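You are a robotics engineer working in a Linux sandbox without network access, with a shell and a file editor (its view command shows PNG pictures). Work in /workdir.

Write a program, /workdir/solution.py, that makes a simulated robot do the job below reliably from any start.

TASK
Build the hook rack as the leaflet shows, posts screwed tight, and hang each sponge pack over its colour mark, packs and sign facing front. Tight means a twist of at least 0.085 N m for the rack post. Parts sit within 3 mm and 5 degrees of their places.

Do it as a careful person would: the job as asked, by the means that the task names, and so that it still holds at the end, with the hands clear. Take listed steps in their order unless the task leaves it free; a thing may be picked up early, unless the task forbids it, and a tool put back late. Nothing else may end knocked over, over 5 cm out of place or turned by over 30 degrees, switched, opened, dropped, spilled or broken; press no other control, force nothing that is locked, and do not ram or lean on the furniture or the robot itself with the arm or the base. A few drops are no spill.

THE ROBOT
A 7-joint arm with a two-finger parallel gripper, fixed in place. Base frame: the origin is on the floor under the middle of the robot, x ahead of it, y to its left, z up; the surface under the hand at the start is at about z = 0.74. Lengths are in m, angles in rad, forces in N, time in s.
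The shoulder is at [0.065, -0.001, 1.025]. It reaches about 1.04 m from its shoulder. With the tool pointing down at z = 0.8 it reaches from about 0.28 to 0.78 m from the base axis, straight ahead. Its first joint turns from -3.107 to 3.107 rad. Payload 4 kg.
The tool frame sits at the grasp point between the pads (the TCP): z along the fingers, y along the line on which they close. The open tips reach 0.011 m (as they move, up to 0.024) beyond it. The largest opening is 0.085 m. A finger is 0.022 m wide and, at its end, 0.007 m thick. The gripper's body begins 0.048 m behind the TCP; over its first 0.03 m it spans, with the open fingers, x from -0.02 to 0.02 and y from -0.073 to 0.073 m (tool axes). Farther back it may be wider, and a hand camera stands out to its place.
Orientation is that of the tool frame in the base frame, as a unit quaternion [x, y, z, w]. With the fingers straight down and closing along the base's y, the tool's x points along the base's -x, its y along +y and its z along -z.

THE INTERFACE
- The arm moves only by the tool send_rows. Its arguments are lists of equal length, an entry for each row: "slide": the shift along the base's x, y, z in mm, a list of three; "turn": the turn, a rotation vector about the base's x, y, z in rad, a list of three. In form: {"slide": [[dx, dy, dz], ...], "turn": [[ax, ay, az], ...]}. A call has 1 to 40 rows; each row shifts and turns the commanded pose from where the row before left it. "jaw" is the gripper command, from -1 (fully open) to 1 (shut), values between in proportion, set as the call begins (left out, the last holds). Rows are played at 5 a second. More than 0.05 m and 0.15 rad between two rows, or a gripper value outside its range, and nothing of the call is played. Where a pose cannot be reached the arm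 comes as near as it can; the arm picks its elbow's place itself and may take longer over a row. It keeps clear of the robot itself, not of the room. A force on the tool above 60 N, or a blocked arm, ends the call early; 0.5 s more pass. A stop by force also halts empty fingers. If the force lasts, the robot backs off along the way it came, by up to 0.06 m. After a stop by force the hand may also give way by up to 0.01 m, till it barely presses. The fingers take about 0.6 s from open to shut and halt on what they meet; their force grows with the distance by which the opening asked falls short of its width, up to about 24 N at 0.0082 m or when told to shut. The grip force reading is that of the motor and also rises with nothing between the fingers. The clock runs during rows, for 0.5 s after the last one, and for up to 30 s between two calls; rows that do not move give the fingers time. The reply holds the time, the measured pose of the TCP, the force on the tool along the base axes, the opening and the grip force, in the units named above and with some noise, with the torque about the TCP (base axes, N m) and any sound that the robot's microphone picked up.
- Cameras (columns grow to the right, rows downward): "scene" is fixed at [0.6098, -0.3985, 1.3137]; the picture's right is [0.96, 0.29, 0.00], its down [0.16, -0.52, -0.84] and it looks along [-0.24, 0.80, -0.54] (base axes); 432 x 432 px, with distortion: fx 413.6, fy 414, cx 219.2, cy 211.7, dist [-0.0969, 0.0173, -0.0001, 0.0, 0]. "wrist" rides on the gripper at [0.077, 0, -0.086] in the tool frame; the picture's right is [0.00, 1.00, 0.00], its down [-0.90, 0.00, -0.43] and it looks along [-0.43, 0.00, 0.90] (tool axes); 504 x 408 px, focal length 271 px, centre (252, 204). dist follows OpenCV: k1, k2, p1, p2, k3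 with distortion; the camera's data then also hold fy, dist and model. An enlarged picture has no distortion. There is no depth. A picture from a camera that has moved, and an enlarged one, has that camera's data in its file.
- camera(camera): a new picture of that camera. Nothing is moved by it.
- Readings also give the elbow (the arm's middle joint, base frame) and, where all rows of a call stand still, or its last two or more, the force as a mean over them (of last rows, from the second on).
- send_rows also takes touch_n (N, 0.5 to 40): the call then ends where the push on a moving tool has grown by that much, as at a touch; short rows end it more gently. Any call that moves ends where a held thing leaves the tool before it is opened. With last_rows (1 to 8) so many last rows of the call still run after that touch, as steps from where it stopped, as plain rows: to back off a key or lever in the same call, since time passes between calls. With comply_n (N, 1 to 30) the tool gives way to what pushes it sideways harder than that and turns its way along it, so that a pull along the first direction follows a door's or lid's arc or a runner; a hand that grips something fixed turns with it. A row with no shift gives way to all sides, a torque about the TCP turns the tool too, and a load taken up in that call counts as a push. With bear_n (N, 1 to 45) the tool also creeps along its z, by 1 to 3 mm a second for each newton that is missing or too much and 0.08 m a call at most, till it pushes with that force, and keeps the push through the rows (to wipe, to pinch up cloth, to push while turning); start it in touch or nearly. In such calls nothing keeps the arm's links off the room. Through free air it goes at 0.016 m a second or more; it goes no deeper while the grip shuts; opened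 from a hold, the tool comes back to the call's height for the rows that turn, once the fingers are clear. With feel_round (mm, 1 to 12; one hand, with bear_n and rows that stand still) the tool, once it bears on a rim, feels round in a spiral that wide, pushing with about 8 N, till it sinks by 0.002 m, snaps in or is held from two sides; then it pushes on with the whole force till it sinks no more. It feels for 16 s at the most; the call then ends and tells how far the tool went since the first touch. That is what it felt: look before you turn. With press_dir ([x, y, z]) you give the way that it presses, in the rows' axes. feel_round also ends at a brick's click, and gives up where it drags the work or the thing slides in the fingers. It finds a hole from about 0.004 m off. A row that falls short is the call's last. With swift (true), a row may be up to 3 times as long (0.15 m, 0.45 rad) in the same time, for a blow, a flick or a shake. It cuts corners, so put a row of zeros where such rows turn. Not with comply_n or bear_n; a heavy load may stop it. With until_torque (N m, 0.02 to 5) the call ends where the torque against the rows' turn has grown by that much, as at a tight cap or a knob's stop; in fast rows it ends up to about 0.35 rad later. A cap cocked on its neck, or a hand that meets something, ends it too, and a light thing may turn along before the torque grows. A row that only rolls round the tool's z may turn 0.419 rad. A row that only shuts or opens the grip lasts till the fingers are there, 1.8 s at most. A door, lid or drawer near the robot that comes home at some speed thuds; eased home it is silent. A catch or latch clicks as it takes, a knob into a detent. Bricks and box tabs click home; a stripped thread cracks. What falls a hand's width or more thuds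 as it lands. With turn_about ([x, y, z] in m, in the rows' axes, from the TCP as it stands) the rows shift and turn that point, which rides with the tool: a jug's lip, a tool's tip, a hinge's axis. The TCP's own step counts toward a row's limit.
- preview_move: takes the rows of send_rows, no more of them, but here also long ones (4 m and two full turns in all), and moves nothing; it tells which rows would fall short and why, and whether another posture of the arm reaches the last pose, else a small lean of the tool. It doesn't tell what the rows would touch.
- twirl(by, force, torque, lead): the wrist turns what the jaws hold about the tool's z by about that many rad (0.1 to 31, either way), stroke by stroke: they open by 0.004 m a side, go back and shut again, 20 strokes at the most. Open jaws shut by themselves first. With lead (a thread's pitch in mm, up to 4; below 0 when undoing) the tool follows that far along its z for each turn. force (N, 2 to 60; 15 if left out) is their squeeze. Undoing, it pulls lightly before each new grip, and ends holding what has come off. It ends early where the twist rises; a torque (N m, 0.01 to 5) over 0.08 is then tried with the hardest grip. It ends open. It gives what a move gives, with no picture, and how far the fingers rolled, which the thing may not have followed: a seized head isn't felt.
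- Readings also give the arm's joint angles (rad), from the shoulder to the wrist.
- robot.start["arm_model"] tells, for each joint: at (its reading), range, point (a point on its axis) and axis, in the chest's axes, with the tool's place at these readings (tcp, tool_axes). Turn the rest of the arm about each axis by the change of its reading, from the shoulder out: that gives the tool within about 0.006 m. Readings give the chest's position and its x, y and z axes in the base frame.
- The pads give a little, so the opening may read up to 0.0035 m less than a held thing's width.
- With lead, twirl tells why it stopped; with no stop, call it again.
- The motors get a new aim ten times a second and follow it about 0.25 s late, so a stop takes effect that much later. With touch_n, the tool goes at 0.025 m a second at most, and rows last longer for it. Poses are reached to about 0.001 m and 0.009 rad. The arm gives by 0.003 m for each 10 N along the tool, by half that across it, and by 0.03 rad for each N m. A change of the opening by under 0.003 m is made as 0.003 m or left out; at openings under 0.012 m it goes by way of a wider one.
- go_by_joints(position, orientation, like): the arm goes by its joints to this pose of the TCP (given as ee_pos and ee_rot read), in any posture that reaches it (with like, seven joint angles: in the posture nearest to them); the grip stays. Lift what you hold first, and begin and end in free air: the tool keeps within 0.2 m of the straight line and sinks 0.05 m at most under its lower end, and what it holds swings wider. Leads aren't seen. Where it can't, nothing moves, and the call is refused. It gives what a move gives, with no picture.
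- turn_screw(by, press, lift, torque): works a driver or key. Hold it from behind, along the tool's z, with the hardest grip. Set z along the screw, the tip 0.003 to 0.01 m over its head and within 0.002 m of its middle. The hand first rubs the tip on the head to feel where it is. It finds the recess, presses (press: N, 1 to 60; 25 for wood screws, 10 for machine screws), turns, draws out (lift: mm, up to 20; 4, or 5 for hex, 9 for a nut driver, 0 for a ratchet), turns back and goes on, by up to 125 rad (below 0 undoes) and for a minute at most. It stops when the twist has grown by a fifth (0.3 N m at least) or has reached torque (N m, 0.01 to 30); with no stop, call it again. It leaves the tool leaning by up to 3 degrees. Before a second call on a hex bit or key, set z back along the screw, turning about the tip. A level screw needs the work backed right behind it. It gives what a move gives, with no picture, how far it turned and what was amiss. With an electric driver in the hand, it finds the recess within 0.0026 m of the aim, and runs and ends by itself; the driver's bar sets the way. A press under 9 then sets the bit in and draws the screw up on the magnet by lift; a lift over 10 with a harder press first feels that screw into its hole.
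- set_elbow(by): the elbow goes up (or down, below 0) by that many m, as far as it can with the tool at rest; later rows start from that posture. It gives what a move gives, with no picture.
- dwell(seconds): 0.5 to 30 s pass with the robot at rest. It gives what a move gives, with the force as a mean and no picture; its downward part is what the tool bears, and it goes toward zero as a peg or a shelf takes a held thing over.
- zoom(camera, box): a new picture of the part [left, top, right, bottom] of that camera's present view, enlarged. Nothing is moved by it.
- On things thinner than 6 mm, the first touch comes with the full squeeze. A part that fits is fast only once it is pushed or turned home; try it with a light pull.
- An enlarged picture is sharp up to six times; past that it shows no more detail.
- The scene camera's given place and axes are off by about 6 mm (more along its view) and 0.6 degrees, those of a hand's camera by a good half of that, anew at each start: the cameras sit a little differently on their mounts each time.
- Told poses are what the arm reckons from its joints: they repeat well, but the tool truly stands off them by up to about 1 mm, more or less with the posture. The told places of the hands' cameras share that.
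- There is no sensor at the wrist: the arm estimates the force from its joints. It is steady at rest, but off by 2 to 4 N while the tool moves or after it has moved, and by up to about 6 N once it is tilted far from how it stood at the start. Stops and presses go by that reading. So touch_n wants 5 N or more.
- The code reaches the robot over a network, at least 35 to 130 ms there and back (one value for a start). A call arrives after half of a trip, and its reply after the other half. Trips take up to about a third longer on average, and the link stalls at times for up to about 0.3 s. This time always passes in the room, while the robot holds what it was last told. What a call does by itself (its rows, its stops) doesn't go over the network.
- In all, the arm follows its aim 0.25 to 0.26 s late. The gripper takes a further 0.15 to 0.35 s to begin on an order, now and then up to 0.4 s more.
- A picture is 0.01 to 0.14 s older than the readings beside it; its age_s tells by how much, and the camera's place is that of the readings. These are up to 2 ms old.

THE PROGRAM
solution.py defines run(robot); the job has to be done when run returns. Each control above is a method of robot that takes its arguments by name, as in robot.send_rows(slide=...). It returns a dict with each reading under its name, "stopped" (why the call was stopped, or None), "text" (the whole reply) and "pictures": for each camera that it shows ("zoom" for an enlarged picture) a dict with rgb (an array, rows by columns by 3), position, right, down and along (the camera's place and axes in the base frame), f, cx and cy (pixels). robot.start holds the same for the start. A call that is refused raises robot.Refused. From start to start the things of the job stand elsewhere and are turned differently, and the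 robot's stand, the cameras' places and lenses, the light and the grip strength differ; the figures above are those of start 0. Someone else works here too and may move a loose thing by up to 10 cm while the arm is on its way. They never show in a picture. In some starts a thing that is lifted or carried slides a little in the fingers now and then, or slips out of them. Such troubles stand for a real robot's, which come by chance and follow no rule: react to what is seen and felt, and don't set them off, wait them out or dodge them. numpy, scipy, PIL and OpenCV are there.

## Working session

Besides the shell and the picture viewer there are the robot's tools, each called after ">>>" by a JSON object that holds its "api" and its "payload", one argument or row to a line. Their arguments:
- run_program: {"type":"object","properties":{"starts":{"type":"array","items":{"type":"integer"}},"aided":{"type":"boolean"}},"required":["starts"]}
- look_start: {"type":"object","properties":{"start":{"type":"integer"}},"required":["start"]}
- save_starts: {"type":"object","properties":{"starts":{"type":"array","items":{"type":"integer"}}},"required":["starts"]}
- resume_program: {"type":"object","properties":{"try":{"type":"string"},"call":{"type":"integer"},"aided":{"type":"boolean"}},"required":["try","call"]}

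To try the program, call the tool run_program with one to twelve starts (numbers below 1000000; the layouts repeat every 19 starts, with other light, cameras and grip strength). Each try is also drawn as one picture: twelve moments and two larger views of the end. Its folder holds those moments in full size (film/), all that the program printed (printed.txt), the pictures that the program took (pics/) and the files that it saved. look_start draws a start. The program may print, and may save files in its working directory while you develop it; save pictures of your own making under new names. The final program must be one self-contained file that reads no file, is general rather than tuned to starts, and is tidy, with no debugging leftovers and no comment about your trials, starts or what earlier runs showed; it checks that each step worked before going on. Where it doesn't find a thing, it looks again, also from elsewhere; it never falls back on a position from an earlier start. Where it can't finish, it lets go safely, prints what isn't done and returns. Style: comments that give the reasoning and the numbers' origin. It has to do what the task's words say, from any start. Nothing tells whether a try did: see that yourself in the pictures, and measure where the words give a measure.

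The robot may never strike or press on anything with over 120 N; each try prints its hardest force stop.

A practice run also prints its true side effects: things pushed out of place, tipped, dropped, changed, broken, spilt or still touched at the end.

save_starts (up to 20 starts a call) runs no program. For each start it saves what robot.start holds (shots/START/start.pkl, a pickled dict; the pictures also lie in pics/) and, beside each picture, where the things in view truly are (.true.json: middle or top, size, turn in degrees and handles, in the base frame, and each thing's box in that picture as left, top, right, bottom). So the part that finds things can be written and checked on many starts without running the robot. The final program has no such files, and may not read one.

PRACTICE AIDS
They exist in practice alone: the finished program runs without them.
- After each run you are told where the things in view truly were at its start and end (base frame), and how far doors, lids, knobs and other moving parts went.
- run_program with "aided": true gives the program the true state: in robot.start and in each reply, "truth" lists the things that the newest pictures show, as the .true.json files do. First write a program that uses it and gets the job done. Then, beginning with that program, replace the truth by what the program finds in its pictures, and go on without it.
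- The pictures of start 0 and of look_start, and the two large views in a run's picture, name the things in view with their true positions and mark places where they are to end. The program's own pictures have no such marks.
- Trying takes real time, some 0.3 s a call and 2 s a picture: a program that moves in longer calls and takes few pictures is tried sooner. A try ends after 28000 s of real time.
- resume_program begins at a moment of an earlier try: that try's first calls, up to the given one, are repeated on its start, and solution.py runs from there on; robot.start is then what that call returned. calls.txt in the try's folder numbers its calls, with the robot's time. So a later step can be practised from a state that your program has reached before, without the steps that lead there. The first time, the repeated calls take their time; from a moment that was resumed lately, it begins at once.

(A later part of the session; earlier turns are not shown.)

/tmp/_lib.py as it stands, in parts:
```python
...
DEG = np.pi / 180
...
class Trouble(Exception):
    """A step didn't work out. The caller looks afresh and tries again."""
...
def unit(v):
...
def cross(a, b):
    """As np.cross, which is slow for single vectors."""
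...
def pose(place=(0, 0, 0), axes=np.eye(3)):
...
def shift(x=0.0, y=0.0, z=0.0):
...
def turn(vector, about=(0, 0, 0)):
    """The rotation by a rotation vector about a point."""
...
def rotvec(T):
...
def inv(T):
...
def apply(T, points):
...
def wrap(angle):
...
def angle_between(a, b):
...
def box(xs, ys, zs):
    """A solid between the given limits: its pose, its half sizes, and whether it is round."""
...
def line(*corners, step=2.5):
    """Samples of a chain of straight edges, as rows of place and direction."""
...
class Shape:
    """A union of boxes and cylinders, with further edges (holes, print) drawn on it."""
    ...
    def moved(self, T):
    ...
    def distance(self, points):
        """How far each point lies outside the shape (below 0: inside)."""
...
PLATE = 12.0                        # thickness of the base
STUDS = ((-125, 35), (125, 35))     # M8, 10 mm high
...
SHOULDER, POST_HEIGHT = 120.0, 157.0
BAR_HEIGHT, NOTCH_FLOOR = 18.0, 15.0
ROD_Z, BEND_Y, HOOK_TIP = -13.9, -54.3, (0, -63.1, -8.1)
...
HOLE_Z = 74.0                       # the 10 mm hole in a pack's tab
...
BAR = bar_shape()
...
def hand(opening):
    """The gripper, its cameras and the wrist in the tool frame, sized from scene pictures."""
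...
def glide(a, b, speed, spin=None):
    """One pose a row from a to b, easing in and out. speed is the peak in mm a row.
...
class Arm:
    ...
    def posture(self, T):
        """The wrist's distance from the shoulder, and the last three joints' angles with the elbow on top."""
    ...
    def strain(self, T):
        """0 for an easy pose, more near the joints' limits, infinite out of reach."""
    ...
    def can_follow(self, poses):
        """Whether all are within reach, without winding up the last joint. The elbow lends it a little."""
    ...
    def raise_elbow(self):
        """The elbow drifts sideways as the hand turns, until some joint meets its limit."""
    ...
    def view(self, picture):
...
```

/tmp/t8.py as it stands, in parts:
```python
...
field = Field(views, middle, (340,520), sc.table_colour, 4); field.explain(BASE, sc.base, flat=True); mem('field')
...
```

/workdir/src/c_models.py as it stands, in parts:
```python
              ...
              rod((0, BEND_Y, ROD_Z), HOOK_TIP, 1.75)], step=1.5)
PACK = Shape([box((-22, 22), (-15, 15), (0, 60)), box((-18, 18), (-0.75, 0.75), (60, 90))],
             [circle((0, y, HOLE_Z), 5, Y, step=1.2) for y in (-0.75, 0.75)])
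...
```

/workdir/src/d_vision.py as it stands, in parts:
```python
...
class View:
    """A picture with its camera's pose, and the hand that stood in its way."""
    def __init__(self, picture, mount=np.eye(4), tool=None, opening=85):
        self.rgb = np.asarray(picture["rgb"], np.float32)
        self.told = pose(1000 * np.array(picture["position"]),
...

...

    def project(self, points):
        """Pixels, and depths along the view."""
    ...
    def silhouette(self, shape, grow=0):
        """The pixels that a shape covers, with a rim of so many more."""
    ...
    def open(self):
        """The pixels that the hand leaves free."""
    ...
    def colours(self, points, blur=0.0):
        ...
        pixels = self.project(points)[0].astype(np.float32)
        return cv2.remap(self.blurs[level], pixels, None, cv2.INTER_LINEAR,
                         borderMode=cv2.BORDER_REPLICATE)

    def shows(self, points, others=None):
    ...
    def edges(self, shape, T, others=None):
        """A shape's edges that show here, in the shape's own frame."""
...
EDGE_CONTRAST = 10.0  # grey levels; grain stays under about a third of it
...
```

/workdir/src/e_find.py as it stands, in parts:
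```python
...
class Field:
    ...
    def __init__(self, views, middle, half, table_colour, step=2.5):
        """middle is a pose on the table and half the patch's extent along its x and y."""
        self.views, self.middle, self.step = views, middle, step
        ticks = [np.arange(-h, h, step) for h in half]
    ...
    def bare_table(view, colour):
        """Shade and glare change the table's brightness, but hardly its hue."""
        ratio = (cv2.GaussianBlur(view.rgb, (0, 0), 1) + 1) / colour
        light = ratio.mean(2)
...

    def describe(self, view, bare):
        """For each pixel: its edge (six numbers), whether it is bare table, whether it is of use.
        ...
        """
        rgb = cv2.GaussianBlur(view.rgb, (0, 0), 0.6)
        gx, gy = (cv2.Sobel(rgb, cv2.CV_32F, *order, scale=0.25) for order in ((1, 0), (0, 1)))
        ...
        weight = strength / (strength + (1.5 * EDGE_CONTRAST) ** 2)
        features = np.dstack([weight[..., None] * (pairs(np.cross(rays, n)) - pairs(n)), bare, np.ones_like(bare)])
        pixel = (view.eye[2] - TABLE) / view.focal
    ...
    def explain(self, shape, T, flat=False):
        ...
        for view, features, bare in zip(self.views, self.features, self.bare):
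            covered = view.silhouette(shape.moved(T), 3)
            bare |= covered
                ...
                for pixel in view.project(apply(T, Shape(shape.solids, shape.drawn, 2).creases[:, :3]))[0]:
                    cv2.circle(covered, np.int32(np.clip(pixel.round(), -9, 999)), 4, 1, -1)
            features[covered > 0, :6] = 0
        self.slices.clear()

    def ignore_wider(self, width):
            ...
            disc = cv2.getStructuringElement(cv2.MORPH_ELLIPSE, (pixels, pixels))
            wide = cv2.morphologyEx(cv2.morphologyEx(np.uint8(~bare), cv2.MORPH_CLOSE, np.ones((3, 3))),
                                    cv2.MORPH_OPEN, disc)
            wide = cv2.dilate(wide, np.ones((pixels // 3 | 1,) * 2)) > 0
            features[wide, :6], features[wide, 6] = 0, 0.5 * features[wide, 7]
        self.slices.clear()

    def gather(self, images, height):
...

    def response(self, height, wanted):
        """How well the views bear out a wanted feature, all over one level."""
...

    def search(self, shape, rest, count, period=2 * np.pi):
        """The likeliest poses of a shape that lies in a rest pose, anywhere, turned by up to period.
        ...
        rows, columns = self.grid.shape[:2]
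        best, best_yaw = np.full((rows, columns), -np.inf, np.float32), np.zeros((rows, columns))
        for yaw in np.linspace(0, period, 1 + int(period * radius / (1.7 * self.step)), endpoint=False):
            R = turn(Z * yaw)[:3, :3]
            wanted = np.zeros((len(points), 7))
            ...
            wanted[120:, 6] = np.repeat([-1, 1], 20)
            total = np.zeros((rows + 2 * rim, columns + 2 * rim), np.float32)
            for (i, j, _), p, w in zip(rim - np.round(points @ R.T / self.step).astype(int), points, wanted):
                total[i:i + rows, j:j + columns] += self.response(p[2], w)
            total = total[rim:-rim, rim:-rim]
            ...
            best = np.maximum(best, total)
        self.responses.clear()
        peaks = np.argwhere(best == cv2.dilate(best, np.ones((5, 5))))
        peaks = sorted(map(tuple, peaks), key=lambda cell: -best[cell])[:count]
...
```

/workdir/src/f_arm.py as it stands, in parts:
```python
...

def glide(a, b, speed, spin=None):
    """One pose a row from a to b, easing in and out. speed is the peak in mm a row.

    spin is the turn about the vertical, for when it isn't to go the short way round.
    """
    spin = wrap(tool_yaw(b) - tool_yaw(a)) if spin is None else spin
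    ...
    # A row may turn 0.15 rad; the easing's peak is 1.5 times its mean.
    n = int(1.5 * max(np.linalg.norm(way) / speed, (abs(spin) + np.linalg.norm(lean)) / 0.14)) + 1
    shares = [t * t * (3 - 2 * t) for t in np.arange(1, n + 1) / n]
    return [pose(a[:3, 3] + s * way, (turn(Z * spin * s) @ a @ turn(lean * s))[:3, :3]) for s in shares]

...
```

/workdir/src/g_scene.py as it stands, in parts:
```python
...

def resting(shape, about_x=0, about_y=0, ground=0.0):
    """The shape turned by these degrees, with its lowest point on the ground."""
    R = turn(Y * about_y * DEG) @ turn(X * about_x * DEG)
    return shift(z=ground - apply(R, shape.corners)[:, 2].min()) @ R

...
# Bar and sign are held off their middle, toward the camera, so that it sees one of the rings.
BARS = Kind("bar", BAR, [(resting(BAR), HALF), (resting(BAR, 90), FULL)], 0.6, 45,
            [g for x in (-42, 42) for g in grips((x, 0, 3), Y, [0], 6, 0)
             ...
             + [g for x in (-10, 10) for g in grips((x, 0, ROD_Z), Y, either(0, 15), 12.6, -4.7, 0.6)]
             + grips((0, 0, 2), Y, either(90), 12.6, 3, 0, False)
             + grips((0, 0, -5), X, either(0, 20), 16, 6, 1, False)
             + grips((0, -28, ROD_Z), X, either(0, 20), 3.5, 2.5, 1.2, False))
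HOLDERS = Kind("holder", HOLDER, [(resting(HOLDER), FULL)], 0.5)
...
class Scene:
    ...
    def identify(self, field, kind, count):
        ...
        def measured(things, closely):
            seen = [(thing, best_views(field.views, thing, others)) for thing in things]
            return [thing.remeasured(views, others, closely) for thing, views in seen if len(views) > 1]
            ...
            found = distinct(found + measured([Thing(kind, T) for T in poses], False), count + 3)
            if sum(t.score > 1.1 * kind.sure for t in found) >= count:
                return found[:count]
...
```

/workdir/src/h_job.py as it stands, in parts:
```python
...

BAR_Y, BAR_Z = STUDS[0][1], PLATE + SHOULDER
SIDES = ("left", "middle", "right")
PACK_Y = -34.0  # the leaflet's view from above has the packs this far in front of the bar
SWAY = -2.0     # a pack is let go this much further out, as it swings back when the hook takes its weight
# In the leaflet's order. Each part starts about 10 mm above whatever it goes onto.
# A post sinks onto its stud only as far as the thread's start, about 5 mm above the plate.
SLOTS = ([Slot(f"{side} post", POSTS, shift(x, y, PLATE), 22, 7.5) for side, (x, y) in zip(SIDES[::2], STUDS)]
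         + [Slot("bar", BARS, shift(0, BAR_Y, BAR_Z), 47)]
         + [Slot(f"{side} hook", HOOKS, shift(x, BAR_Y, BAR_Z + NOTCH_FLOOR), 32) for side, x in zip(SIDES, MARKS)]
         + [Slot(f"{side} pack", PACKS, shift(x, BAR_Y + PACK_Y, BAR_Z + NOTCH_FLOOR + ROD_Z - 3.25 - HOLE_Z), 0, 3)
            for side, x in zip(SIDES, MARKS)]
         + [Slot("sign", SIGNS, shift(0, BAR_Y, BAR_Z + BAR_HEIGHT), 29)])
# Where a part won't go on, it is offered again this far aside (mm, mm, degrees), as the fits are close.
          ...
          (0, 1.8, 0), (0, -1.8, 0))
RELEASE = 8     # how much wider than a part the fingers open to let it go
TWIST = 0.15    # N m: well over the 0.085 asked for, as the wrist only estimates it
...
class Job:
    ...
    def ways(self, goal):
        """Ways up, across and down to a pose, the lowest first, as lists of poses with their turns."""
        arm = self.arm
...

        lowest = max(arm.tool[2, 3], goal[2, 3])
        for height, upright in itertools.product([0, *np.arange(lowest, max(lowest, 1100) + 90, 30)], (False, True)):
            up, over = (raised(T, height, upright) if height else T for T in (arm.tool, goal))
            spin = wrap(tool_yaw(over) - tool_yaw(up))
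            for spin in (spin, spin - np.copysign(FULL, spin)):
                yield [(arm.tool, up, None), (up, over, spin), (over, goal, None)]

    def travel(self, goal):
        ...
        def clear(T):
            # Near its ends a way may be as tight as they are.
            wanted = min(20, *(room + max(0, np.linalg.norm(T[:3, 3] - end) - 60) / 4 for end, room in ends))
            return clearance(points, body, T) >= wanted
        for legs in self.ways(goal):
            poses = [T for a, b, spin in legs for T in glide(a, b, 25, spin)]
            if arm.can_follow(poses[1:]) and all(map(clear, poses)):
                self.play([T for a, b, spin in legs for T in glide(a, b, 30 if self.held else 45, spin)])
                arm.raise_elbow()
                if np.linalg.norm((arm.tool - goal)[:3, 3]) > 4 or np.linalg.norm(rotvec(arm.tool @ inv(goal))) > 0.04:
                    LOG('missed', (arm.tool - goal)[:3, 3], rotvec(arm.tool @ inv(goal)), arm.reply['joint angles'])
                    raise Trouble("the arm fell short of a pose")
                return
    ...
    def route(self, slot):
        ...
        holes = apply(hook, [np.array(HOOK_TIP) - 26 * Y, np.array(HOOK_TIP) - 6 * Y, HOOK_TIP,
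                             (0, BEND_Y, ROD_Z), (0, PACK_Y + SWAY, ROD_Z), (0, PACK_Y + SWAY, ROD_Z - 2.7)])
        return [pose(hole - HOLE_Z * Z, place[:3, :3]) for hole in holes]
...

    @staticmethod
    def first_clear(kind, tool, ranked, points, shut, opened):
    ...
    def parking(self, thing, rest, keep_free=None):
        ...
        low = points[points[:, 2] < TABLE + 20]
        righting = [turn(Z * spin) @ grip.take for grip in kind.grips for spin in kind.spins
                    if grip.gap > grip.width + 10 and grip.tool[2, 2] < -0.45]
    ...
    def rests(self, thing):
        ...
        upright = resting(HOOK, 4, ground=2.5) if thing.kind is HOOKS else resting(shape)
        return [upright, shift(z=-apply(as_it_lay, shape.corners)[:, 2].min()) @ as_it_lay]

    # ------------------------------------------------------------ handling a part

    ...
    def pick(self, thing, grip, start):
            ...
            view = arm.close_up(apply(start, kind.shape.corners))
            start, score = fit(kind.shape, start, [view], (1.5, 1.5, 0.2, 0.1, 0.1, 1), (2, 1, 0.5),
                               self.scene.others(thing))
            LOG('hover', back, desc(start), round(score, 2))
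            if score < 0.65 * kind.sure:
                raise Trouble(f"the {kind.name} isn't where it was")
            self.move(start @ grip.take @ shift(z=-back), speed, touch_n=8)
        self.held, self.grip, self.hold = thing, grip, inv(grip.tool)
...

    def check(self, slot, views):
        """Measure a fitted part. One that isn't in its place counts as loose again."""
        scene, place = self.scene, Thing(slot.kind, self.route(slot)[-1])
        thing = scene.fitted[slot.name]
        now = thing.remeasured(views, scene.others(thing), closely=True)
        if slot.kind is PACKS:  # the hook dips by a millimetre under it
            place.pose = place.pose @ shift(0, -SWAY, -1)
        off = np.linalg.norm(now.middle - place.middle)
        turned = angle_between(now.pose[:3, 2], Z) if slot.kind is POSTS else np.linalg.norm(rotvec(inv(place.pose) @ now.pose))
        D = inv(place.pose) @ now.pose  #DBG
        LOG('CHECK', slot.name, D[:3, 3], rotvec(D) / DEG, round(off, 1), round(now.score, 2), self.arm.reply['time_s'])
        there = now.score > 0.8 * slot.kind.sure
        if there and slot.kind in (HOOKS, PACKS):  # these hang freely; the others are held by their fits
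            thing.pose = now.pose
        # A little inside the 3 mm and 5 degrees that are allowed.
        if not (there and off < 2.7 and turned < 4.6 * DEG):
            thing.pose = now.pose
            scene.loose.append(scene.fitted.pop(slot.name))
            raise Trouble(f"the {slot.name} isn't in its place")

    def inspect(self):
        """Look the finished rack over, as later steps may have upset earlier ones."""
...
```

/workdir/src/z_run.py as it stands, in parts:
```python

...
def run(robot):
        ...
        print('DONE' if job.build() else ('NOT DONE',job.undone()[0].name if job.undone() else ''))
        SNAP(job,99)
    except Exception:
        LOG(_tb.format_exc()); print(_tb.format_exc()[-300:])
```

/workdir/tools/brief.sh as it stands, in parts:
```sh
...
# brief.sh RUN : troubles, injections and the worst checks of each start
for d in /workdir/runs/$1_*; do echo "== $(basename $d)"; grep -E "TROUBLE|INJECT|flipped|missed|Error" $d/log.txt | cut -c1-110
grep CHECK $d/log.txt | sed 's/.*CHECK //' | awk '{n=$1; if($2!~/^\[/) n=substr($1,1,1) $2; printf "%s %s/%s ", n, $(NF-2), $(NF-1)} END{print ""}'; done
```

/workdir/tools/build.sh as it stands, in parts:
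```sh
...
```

View /workdir/view/a.png

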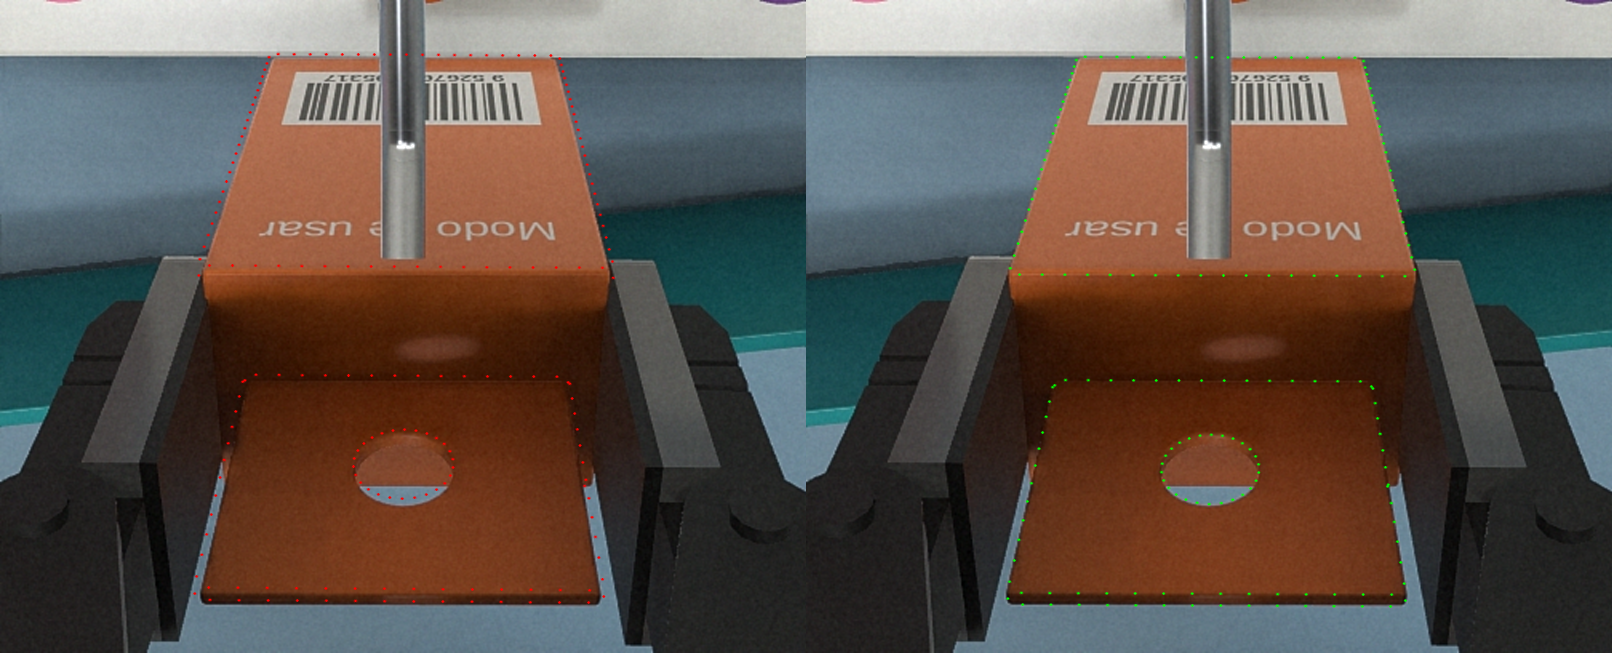

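```bash
cd /workdir && cat > tools/ed.py <<'P'
def sub(f,a,b,n=1):
    f='/workdir/'+f; s=open(f).read(); assert s.count(a)>=1,(f,a); open(f,'w').write(s.replace(a,b,n))
def between(f,a,b,new):
    f='/workdir/'+f; s=open(f).read(); i=s.index(a); j=s.index(b,i); open(f,'w').write(s[:i]+new+s[j:])
P
python3 - <<'P'
exec(open('/workdir/tools/ed.py').read())
V='src/d_vision.py'; F='src/e_find.py'; G='src/g_scene.py'; H='src/h_job.py'
sub(V,'np.asarray(picture["rgb"], np.float32)','np.asarray(picture["rgb"], np.uint8)')
sub(V,'''        return cv2.remap(self.blurs[level], pixels, None, cv2.INTER_LINEAR,
                         borderMode=cv2.BORDER_REPLICATE)
''','''        return np.float32(cv2.remap(self.blurs[level], pixels, None, cv2.INTER_LINEAR,
                                    borderMode=cv2.BORDER_REPLICATE))
''')
sub(V,'''    def project(self, points):''','''    def narrowed(self, columns):
        """The same view with fewer pixels."""
        scale = columns / self.rgb.shape[1]
        cx, cy = (self.centre + 0.5) * scale
        picture = dict(rgb=cv2.resize(self.rgb, None, fx=scale, fy=scale, interpolation=cv2.INTER_AREA),
                       position=self.eye / 1000, down=self.camera[:3, 1], along=self.camera[:3, 2],
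                       f=self.focal * scale, cx=cx, cy=cy)
        return View(picture, tool=self.tool, opening=self.opening)

    def project(self, points):''')
between(F,'        self.views, self.middle, self.step = views','    @staticmethod','''        self.fine, self.middle, self.step = views, middle, step
        self.views = [view.narrowed(504) for view in views]  # a plain picture is finer than the grid
        ticks = [np.arange(-h, h, step) for h in half]
        self.grid = apply(middle, np.stack([*np.meshgrid(*ticks, indexing="ij"),
                                            np.zeros([len(t) for t in ticks])], -1)).astype(np.float32)
        self.bare = [self.bare_table(view, table_colour) for view in self.views]
        self.features = [self.describe(*each) for each in zip(self.fine, self.views, self.bare)]

''')
sub(F,'(cv2.GaussianBlur(view.rgb, (0, 0), 1) + 1) / colour','(cv2.GaussianBlur(view.rgb, (0, 0), 0.7) + 1.0) / colour')
sub(F,'def describe(self, view, bare):','def describe(self, fine, view, bare):')
between(F,'        rgb = cv2.GaussianBlur(view.rgb, (0, 0), 0.6)','        features = np.dstack','''        rgb = cv2.GaussianBlur(np.float32(fine.rgb), (0, 0), 0.6)
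        gx, gy = (cv2.Sobel(rgb, cv2.CV_32F, *order, scale=0.25) for order in ((1, 0), (0, 1)))
        cos, sin = (gx * gx - gy * gy).sum(2), (2 * gx * gy).sum(2)
        limit = np.hypot(cos, sin) + (1.5 * EDGE_CONTRAST) ** 2
        cos, sin = (cv2.resize(part / limit, bare.shape[::-1], interpolation=cv2.INTER_AREA) for part in (cos, sin))
        weight, angle = np.hypot(cos, sin), np.arctan2(sin, cos)[..., None] / 2
        rays = view.rays()
        n = unit(np.cross(rays, np.cos(angle) * view.camera[:3, 1] - np.sin(angle) * view.camera[:3, 0]))
''')
sub(F,'''            features[covered > 0, :6] = 0
        self.slices.clear()
''','''            features[covered > 0, :6] = 0
''')
sub(F,'''0.5 * features[wide, 7]
        self.slices.clear()
''','''0.5 * features[wide, 7]
''')
sub(F,'''cv2.morphologyEx(cv2.morphologyEx(np.uint8(~bare), cv2.MORPH_CLOSE, np.ones((3, 3))),
                                    cv2.MORPH_OPEN, disc)''','cv2.morphologyEx(np.uint8(~bare), cv2.MORPH_OPEN, disc)')
sub(F,'view.silhouette(shape.moved(T), 3)','view.silhouette(shape.moved(T), 2)')
sub(F,'-9, 999)), 4, 1, -1)','-9, 999)), 3, 1, -1)')
between(F,'    def response(','    def search(','''    def responses(self):
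        """A function that tells, in percent, how well the views bear out a wanted feature all over a level."""

        @lru_cache(32)
        def level(height):
            total = self.gather(self.features, height)
            return np.int8(100 * total[..., :7] / (total[..., 7:] + 0.7))

        @lru_cache(500)
        def response(height, *quarters):
            return np.int8((np.float32(level(height)) @ np.float32(np.array(quarters) / 4)).clip(-127, 127))

        return lambda height, wanted: response(3 * round(height / 3), *np.round(4 * wanted))

''')
sub(F,'''        best, best_yaw = np.full((rows, columns), -np.inf, np.float32), np.zeros((rows, columns))
''','''        best, best_yaw = np.full((rows, columns), -np.inf, np.float32), np.zeros((rows, columns))
        response = self.responses()
''')
sub(F,'columns + 2 * rim), np.float32)','columns + 2 * rim), np.int16)')
sub(F,'+= self.response(p[2], w)','+= response(p[2], w)')
sub(F,'        self.responses.clear()\n','')
sub(G,'best_views(field.views, thing, others)','best_views(field.fine, thing, others)')
sub(G,'t.score > 1.1 * kind.sure for t in found','t.score > kind.sure for t in found')
sub('src/c_models.py','''PACK = Shape([box((-22, 22), (-15, 15), (0, 60)), box((-18, 18), (-0.75, 0.75), (60, 90))],''',
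'''# A pack is 44 x 30 mm, but its rounded edges show 0.4 mm further in.
PACK = Shape([box((-21.6, 21.6), (-14.6, 14.6), (0, 59.7)), box((-17.7, 17.7), (-0.75, 0.75), (59.7, 90))],''')
P
sed -i 's/^def mem/from itertools import count\ndef mem/' /tmp/t8.py
python3 /tmp/t8.py 016_start0 "(454.5,356.6,738.8)" -53.8; python3 /tmp/t8.py 016_start1 "(541.4,308,739.8)" 126.1 | tail -2;  python3 /tmp/t8.py 015_start3 "(454.5,363,739.8)" -48 | tail -2; python3 /tmp/t8.py 016_start17 "(494,395,739.8)" -35 | tail -2
cat > /tmp/t10.py <<'P'
exec(open('/workdir/tools/dev.py').read())
g=[g for g in PACKS.grips if g.tool[2,2]<-.999 and g.width==44][0]
for run,n in (('016_start5',285),('016_start5',335),('016_start16',395),('015_start3',264),('015_start3',295)):
    v=kept(run,n); T,s=fit(PACK,v.tool@inv(g.tool),[v],(3,.3,3,.5,4,.5),(3,1.5,.7,.4),None,v.tool[:3,:3]); D=inv(v.tool)@T@g.tool
    print(D[:3,3].round(1),rotvec(D)/DEG,round(s,2))
P
python3 /tmp/t10.py
```

```text
views 128 MB 0.3
field 299 MB 1.4
leaf 299 MB 1.8
sign 420 MB 4.6
bar 420 MB 6.4
pack 420 MB 8.3
post 420 MB 12.5
holder 420 MB 14.3
hook 420 MB 16.2
stock sign375,274,765:0.67 bar325,208,747:0.64 pack427,596,783:0.67 pack184,341,784:0.61 pack285,488,783:0.57 post667,153,816:0.61 post628,218,749:0.34 holder564,116,758:0.54 hook548,102,769:0.52 hook519,136,768:0.52 hook577,68,769:0.50
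end 420 MB 16.6
stock sign431,227,766:0.76 bar367,169,749:0.74 pack308,378,784:0.73 pack326,466,785:0.72 pack236,346,785:0.71 post719,200,819:0.68 post772,132,750:0.46 holder615,21,760:0.61 hook649,-16,770:0.55 hook565,18,770:0.55 hook607,1,770:0.53
end 420 MB 15.3
stock sign371,294,766:0.72 bar317,209,749:0.70 pack238,498,785:0.71 pack171,366,786:0.70 pack200,438,785:0.67 post673,170,819:0.65 post583,179,819:0.63 holder503,49,760:0.64 hook486,36,771:0.61 hook459,72,771:0.53 hook521,-12,761:0.48
end 421 MB 20.8
stock sign405,300,766:0.76 bar331,287,748:0.71 pack333,540,784:0.72 pack184,399,785:0.72 pack297,489,784:0.62 post699,292,818:0.66 post676,224,749:0.45 holder575,129,759:0.68 hook584,80,769:0.58 hook557,117,769:0.58 hook491,178,744:0.50
end 420 MB 22.2
[-0.5 -0.   0.3] [ 0.13  0.61 -0.16] 0.76
[-0.5 -0.   0.9] [ 0.21  0.54 -0.13] 0.76
[ 0.2  0.1 -0.2] [0.17 0.66 0.07] 0.72
[0.1 0.1 0.4] [0.08 0.54 0.02] 0.72
[-0.9  0.1  0.3] [0.08 0.66 0.02] 0.72
```

```bash
cd /workdir && python3 - <<'P'
exec(open('/workdir/tools/ed.py').read())
V='src/d_vision.py'; F='src/e_find.py'; G='src/g_scene.py'; H='src/h_job.py'
sub(H,'(0, PACK_Y + SWAY, ROD_Z), (0, PACK_Y + SWAY, ROD_Z - 2.7)','(0, PACK_Y, ROD_Z), (0, PACK_Y, ROD_Z - 2.7)')
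between(H,'SWAY = -2.0',"# In the leaflet's order.",'')
sub(H,'BAR_Y, BAR_Z = STUDS[0][1], PLATE + SHOULDER','BAR_Y, BAR_Z = STUDS[0][1], PLATE + SHOULDER + 0.5')
sub(H,'shift(0, BAR_Y, BAR_Z), 47)','shift(0, BAR_Y, BAR_Z), 47, 5)')
sub(H,'BAR_Z + BAR_HEIGHT), 29)','BAR_Z + BAR_HEIGHT), 29, 6)')
sub(H,'BAR_Z + NOTCH_FLOOR), 32)','BAR_Z + NOTCH_FLOOR), 32, 2.2)')
sub(H,'ROD_Z - 3.25 - HOLE_Z), 0, 3)','ROD_Z - 6 - HOLE_Z), 0, 4)')
between(H,'    def check(self, slot, views):','    def inspect(','''    def check(self, slot, views):
        """Measure a fitted part. One that isn't in its place counts as loose again."""
        scene, thing = self.scene, self.scene.fitted[slot.name]
        place = scene.base @ slot.place @ turn(X * HOOK_SAG * (slot.kind is HOOKS))
        now = thing.remeasured(views, scene.others(thing), closely=True)
        off = now.middle - apply(place, slot.kind.middle)
        turned = (angle_between(now.pose[:3, 2], Z) if slot.kind is POSTS
                  else np.linalg.norm(rotvec(inv(place) @ now.pose)))
        D = inv(place) @ now.pose  #DBG
        LOG('CHECK', slot.name, off @ place[:3, :3], rotvec(D) / DEG, round(np.linalg.norm(off), 1), round(now.score, 2), self.arm.reply['time_s'])
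        # A little inside the 3 mm and 5 degrees that are allowed. Heights are harder to measure from above.
        good = (now.score > 0.8 * slot.kind.sure and np.hypot(*off[:2]) < 2.6 and abs(off[2]) < 3
                and turned < 4.4 * DEG)
        if not good or slot.kind in (HOOKS, PACKS):  # these hang freely; the others are held by their fits
            thing.pose = now.pose
        if not good:
            scene.loose.append(scene.fitted.pop(slot.name))
            raise Trouble(f"the {slot.name} isn't in its place")

''')
sub(H,'RELEASE = 8 ','HOOK_SAG = 3 * DEG  # the play of its saddle lets a hook dip by this much\nRELEASE = 8 ')
sub(H,'''                arm.raise_elbow()
                if np.linalg''','''                arm.raise_elbow()
                if np.linalg.norm((arm.tool - goal)[:3, 3]) > 2:  # as when it set out pressing on something
                    self.move(goal, 8, touch_n=10)
                if np.linalg''')
sub(H,'''            start, score = fit(kind.shape, start, [view], (1.5, 1.5, 0.2, 0.1, 0.1, 1), (2, 1, 0.5),
                               self.scene.others(thing))
            LOG('hover', back, desc(start), round(score, 2))
            if score < 0.65 * kind.sure:
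                raise Trouble(f"the {kind.name} isn't where it was")
''','''            others = self.scene.others(thing)
            if len(view.edges(kind.shape, start, others)) > 30:  # else the fingers hide it
                start, score = fit(kind.shape, start, [view], (1.5, 1.5, 0.2, 0.1, 0.1, 1), (2, 1, 0.5), others)
                LOG('hover', back, desc(start), round(score, 2))
                if score < 0.65 * kind.sure:
                    raise Trouble(f"the {kind.name} isn't where it was")
''')
between(H,'        righting = [turn(Z * spin)','    # ------------------------------------------------------------ handling a part','''        # Grips with which the part can later be stood upright, or else be turned from its back on its side.
        onward = [(turn(Z * spin) @ grip.take, grip.gap) for grip in kind.grips for spin in kind.spins
                  if grip.tool[2, 2] < -0.64 or rest[2, 2] < -0.5]

        def handy(P):
            return any(T[2, 2] < -0.6 and arm.strain(T) < 0.5 and clearance(points, hand(round(gap)), T) > 2.5
                       for T, gap in ((P @ tool, gap) for tool, gap in onward))

        return [[shift(z=25) @ P, P] for P in places
                if self.scene.on_table(apply(P, kind.shape.corners)).all()
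                and clearance(points, kind.shape, shift(z=16) @ P) > 15
                and kind.shape.distance(apply(inv(P), low)).min() > 12 and handy(P)]

    def rests(self, thing):
        """The ways to set a part down: upright if possible, else more so than it lies, else as it lies."""
        shape, as_it_lies = thing.kind.shape, pose(axes=thing.pose[:3, :3])
        better = [rest for rest, _ in thing.kind.rests[1:] if rest[2, 2] > thing.pose[2, 2] + 0.5]
        rests = [thing.kind.rests[0][0], *better, shift(z=-apply(as_it_lies, shape.corners)[:, 2].min()) @ as_it_lies]
        # A hook is let go just above the table, as the fingertips may reach lower than it does.
        return [shift(z=2.5 * (thing.kind is HOOKS)) @ rest for rest in rests]

''')
sub(G,'''             + grips((0, 0, 2), Y, either(90), 12.6, 3, 0, False)
''','''             + grips((0, 0, 2), Y, either(90), 12.6, 3, 0, False)
             + grips((0, 0, ROD_Z), Y, either(120, 135), 12.6, -3.8, 0, False)
''')
sub(G,'''def resting(shape, about_x=0, about_y=0, ground=0.0):
    """The shape turned by these degrees, with its lowest point on the ground."""''','''def resting(shape, about_x=0, about_y=0):
    """The shape turned by these degrees, with its lowest point at height 0."""''')
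sub(G,'shift(z=ground - apply','shift(z=-apply')
sub(G,'[(resting(BAR), HALF), (resting(BAR, 90), FULL)]','[(resting(BAR), HALF), (resting(BAR, 90), FULL), (resting(BAR, 180), HALF)]')
sub('src/z_run.py',"        SNAP(job,99)\n","        SNAP(job,99); REPORT(job)\n")
open('/workdir/src/y_debug.py','a').write('''def REPORT(job):
    job.look_from(apply(job.scene.base,(0,0,100)),-170,0,260,35)
    r=job.robot.camera(camera='wrist'); T=r.get('truth') or []; job.arm.view(r['pictures']['wrist'])
    b=[t for t in T if t['name']=='hook rack base']
    if not b: return
    B=pose(1000*np.array(b[0]['centre'])-11*Z)@turn(Z*b[0]['yaw']*DEG)
    LOG('TRUE',*[f"{t['name'].split()[-1]}{apply(inv(B),1000*np.array(t['centre'])).round().astype(int).tolist()}y{wrap((t['yaw']-b[0]['yaw'])*DEG)/DEG:.0f}t{t.get('tilt')}".replace(' ','') for t in T if t['name'].split()[-1] in ('hook','pack','sign','bar','post')])
''')
P
sed -i 's/TROUBLE|INJECT|flipped|missed|Error" $d\/log.txt | cut -c1-110/TROUBLE|INJECT|flipped|missed|Error|TRUE" $d\/log.txt | sed "\/TRUE\/!s\/^\\(.\\{100\\}\\).*\/\\1\/"/' tools/brief.sh
cat > /tmp/t11.py <<'P'
exec(open('/workdir/tools/dev.py').read())
job=RESTORE(None,load('/workdir/runs/016_start17/snap5_1.pkl')); sc=job.scene
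th=job.candidates(SLOTS[5])[0]
for k in range(3):
    t=time.time()
    if job.plan(th,[job.route(SLOTS[5])],True): break
    for r in job.rests(th):
        p=job.plan(th,job.parking(th,r),False)
        if p: th.pose=p[2][-1]; break
    print(time.time()-t)
print('--- far pack')
job=RESTORE(None,load('/workdir/runs/016_start5/snap7.pkl')); sc=job.scene; arm=job.arm
th=job.candidates(SLOTS[7])[0]; g,st,route=job.plan(th,[job.route(SLOTS[7])],True)
v=kept('016_start5',314); arm.tool=v.tool; arm.opening=43; job.held,job.grip,job.hold=th,g,inv(g.tool)
arm.reply={'joint angles':[0,0,0,0,0,0,arm.posture(arm.tool)[3]]}
goal=route[0]@g.tool; pts=sc.obstacles(th); body=job.body()
print(arm.tool[:3,3],goal[:3,3],clearance(pts,body,arm.tool),clearance(pts,body,goal))
for legs in list(job.ways(goal))[::2][:12]:
    poses=[T for a,b,s in legs for T in glide(a,b,25,s)]
    print(legs[0][1][2,3].round(),arm.can_follow(poses),max(arm.posture(T)[0] for T in poses).round(),[round(clearance(pts,body,T)) for T in poses[::2]])
P
python3 /tmp/t11.py 2>&1 | cut -c1-220; cat tools/brief.sh
```

```text
plan hook True inf None
plan hook False inf None
plan hook False 2.24 (12.6, 28.6, array([-0.87,  0.  , -0.5 ]), array([564.59,   0.13,   1.3 ,  -0.04]), array([526.3 ,  -0.49,   1.07,  -0.83]))
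3.6978702545166016
plan hook True inf None
plan hook False 3.17 (12.6, 28.6, array([-0.71,  0.  , -0.71]), array([556.04,  -0.62,   1.29,   2.47]), array([474.49,  -1.25,   0.84,  -0.5 ]))
2.2966465950012207
plan hook True 0.59 (12.6, 28.6, array([ 0.,  0., -1.]), array([533.41,   0.05,   0.72,   1.04]), array([666.21,  -0.  ,   1.35,   1.88]))
--- far pack
plan pack True 2.19 (44, 60, array([ 0.  , -0.17, -0.98]), array([678.73,   0.02,   1.07,  -0.1 ]), array([686.5 ,  -0.04,   1.53,   2.92]))
[339.78 670.41 839.87] [421.64 433.96 870.87] 29.9082758052117 17.984797236661393
840.0 True 684.0 [30, 30, 32, 22, 9, 3, -7, -8, -2, -4, -3, 2, 10, 17, 18, 18]
840.0 True 684.0 [30, 30, 32, 22, 9, 3, -7, -8, -2, -4, -3, 2, 10, 17, 18, 18]
871.0 True 690.0 [40, 40, 40, 35, 24, 13, 2, -7, -4, -6, -3, -6, 10, 14, 17, 18]
871.0 True 681.0 [40, 40, 40, 36, 26, 16, 6, -2, -8, -2, -7, -4, -3, 11, 14, 15, 15, 18]
901.0 True 697.0 [39, 40, 40, 40, 40, 34, 24, 13, 8, 12, -6, -12, 1, 10, 9, 10, 11, 18]
901.0 True 686.0 [39, 40, 40, 40, 40, 36, 26, 17, 9, 9, -3, -8, -10, -1, 5, 4, 5, 6, 18]
931.0 True 706.0 [37, 40, 40, 40, 40, 40, 40, 37, 23, 16, 15, 2, -12, 5, 10, 9, 10, 11, 11, 18]
931.0 True 694.0 [37, 40, 40, 40, 40, 40, 40, 40, 28, 18, 16, 7, -11, -9, 10, 1, -1, 0, 1, 8, 18]
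961.0 True 715.0 [35, 40, 40, 40, 40, 40, 40, 40, 37, 23, 18, 22, 11, 14, 15, 18, 17, 18, 18, 11, 11, 18]
961.0 True 683.0 [35, 40, 40, 40, 40, 40, 40, 40, 40, 32, 21, 20, 16, 10, 12, 13, 16, 16, 16, 17, 10, 7, 13]
991.0 True 691.0 [34, 40, 40, 40, 40, 40, 40, 40, 40, 40, 38, 29, 31, 40, 40, 40, 40, 40, 40, 40, 40, 13, 11, 14]
991.0 True 693.0 [34, 40, 40, 40, 40, 40, 40, 40, 40, 40, 40, 29, 29, 37, 40, 40, 40, 40, 40, 40, 40, 40, 8, 9, 14]
#!/bin/bash
# brief.sh RUN : troubles, injections and the worst checks of each start
for d in /workdir/runs/$1_*; do echo "== $(basename $d)"; grep -E "TROUBLE|INJECT|flipped|missed|Error|TRUE" $d/log.txt | sed "/TRUE/!s/^\(.\{100\}\).*/\1/"
grep CHECK $d/log.txt | sed 's/.*CHECK //' | awk '{n=$1; if($2!~/^\[/) n=substr($1,1,1) $2; printf "%s %s/%s ", n, $(NF-2), $(NF-1)} END{print ""}'; done
```

```bash
cd /workdir && python3 - <<'P'
exec(open('/workdir/tools/ed.py').read())
A='src/f_arm.py'; H='src/h_job.py'
sub(A,'def glide(a, b, speed, spin=None):','def glide(a, b, speed, spin=None, bow=np.zeros(3)):')
sub(A,'''    spin is the turn about the vertical, for when it isn't to go the short way round.
''','''    spin is the turn about the vertical, for when it isn't to go the short way round. bow is how
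    far the way's middle lies off the straight line.
''')
sub(A,'max(np.linalg.norm(way) / speed,','max(np.linalg.norm(way + 2 * bow) / speed,')
sub(A,'''    return [pose(a[:3, 3] + s * way, (turn(Z * spin * s) @ a @ turn(lean * s))[:3, :3]) for s in shares]''',
'''    return [pose(a[:3, 3] + s * way + 4 * s * (1 - s) * bow, (turn(Z * spin * s) @ a @ turn(lean * s))[:3, :3])
            for s in shares]''')
sub(H,'''        """Ways up, across and down to a pose, the lowest first, as lists of poses with their turns."""''',
'''        """Ways up, across and down to a pose, the lowest first, as the arguments for each leg's glide.

        A part is rather carried round things than high over them, as long as it stays over the table.
        """''')
sub(H,'''        lowest = max(arm.tool[2, 3], goal[2, 3])
''','''        lowest, halfway = max(arm.tool[2, 3], goal[2, 3]), (arm.tool + goal)[:3, 3] / 2
        aside = unit(np.cross((goal - arm.tool)[:3, 3], Z))
        bows = [by * aside for by in (0, 50, -50, 100, -100, 150, -150)
                if by == 0 or self.held and self.scene.on_table(halfway + by * aside)]
''')
sub(H,'''            for spin in (spin, spin - np.copysign(FULL, spin)):
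                yield [(arm.tool, up, None), (up, over, spin), (over, goal, None)]
''','''            for spin, bow in itertools.product((spin, spin - np.copysign(FULL, spin)), bows):
                yield [(arm.tool, up), (up, over, spin, bow), (over, goal)]
''')
sub(H,'glide(a, b, 25, spin)]','glide(a, b, 25, *more)]')
sub(H,'for a, b, spin in legs for T in glide(a, b, 25','for a, b, *more in legs for T in glide(a, b, 25')
sub(H,'for a, b, spin in legs for T in glide(a, b, 30 if self.held else 45, spin)])','for a, b, *more in legs for T in glide(a, b, 30 if self.held else 45, *more)])')
sub(H,'- end) - 60) / 4','- end) - 90) / 4')
sub(H,'''            if arm.can_follow(poses[1:]) and all(map(clear, poses)):''','''            if all(map(clear, poses)) and arm.can_follow(poses[1:]):''')
P
cat >> /tmp/t11.py <<'P'
class Stop(Exception): pass
def pl(poses,**k): print([T[:3,3].round().astype(int).tolist() for T in poses[::4]]); raise Stop
job.play=pl; t=time.time()
try: job.travel(goal)
except Stop: print(time.time()-t)
P
python3 - <<'P'
s=open('/tmp/t11.py').read(); i=s.index("job=RESTORE"); j=s.index("print('--- far"); k=s.index('for legs in'); l=s.index('class Stop')
exec(s[:i]+s[j:k]+s[l:])
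P
bash tools/build.sh; rm -rf runs/00[1-5]* runs/00[7-9]* runs/01[0-2]* runs/01[3-6]*/pics
```

```text
--- far pack
plan pack True 2.19 (44, 60, array([ 0.  , -0.17, -0.98]), array([678.73,   0.02,   1.07,  -0.1 ]), array([686.5 ,  -0.04,   1.53,   2.92]))
[339.78 670.41 839.87] [421.64 433.96 870.87] 29.9082758052117 17.984797236661393
[[340, 670, 840], [335, 655, 841], [326, 616, 846], [326, 567, 851], [341, 518, 858], [369, 477, 864], [401, 448, 868], [421, 435, 871]]
0.15999889373779297
1840 solution.py
```

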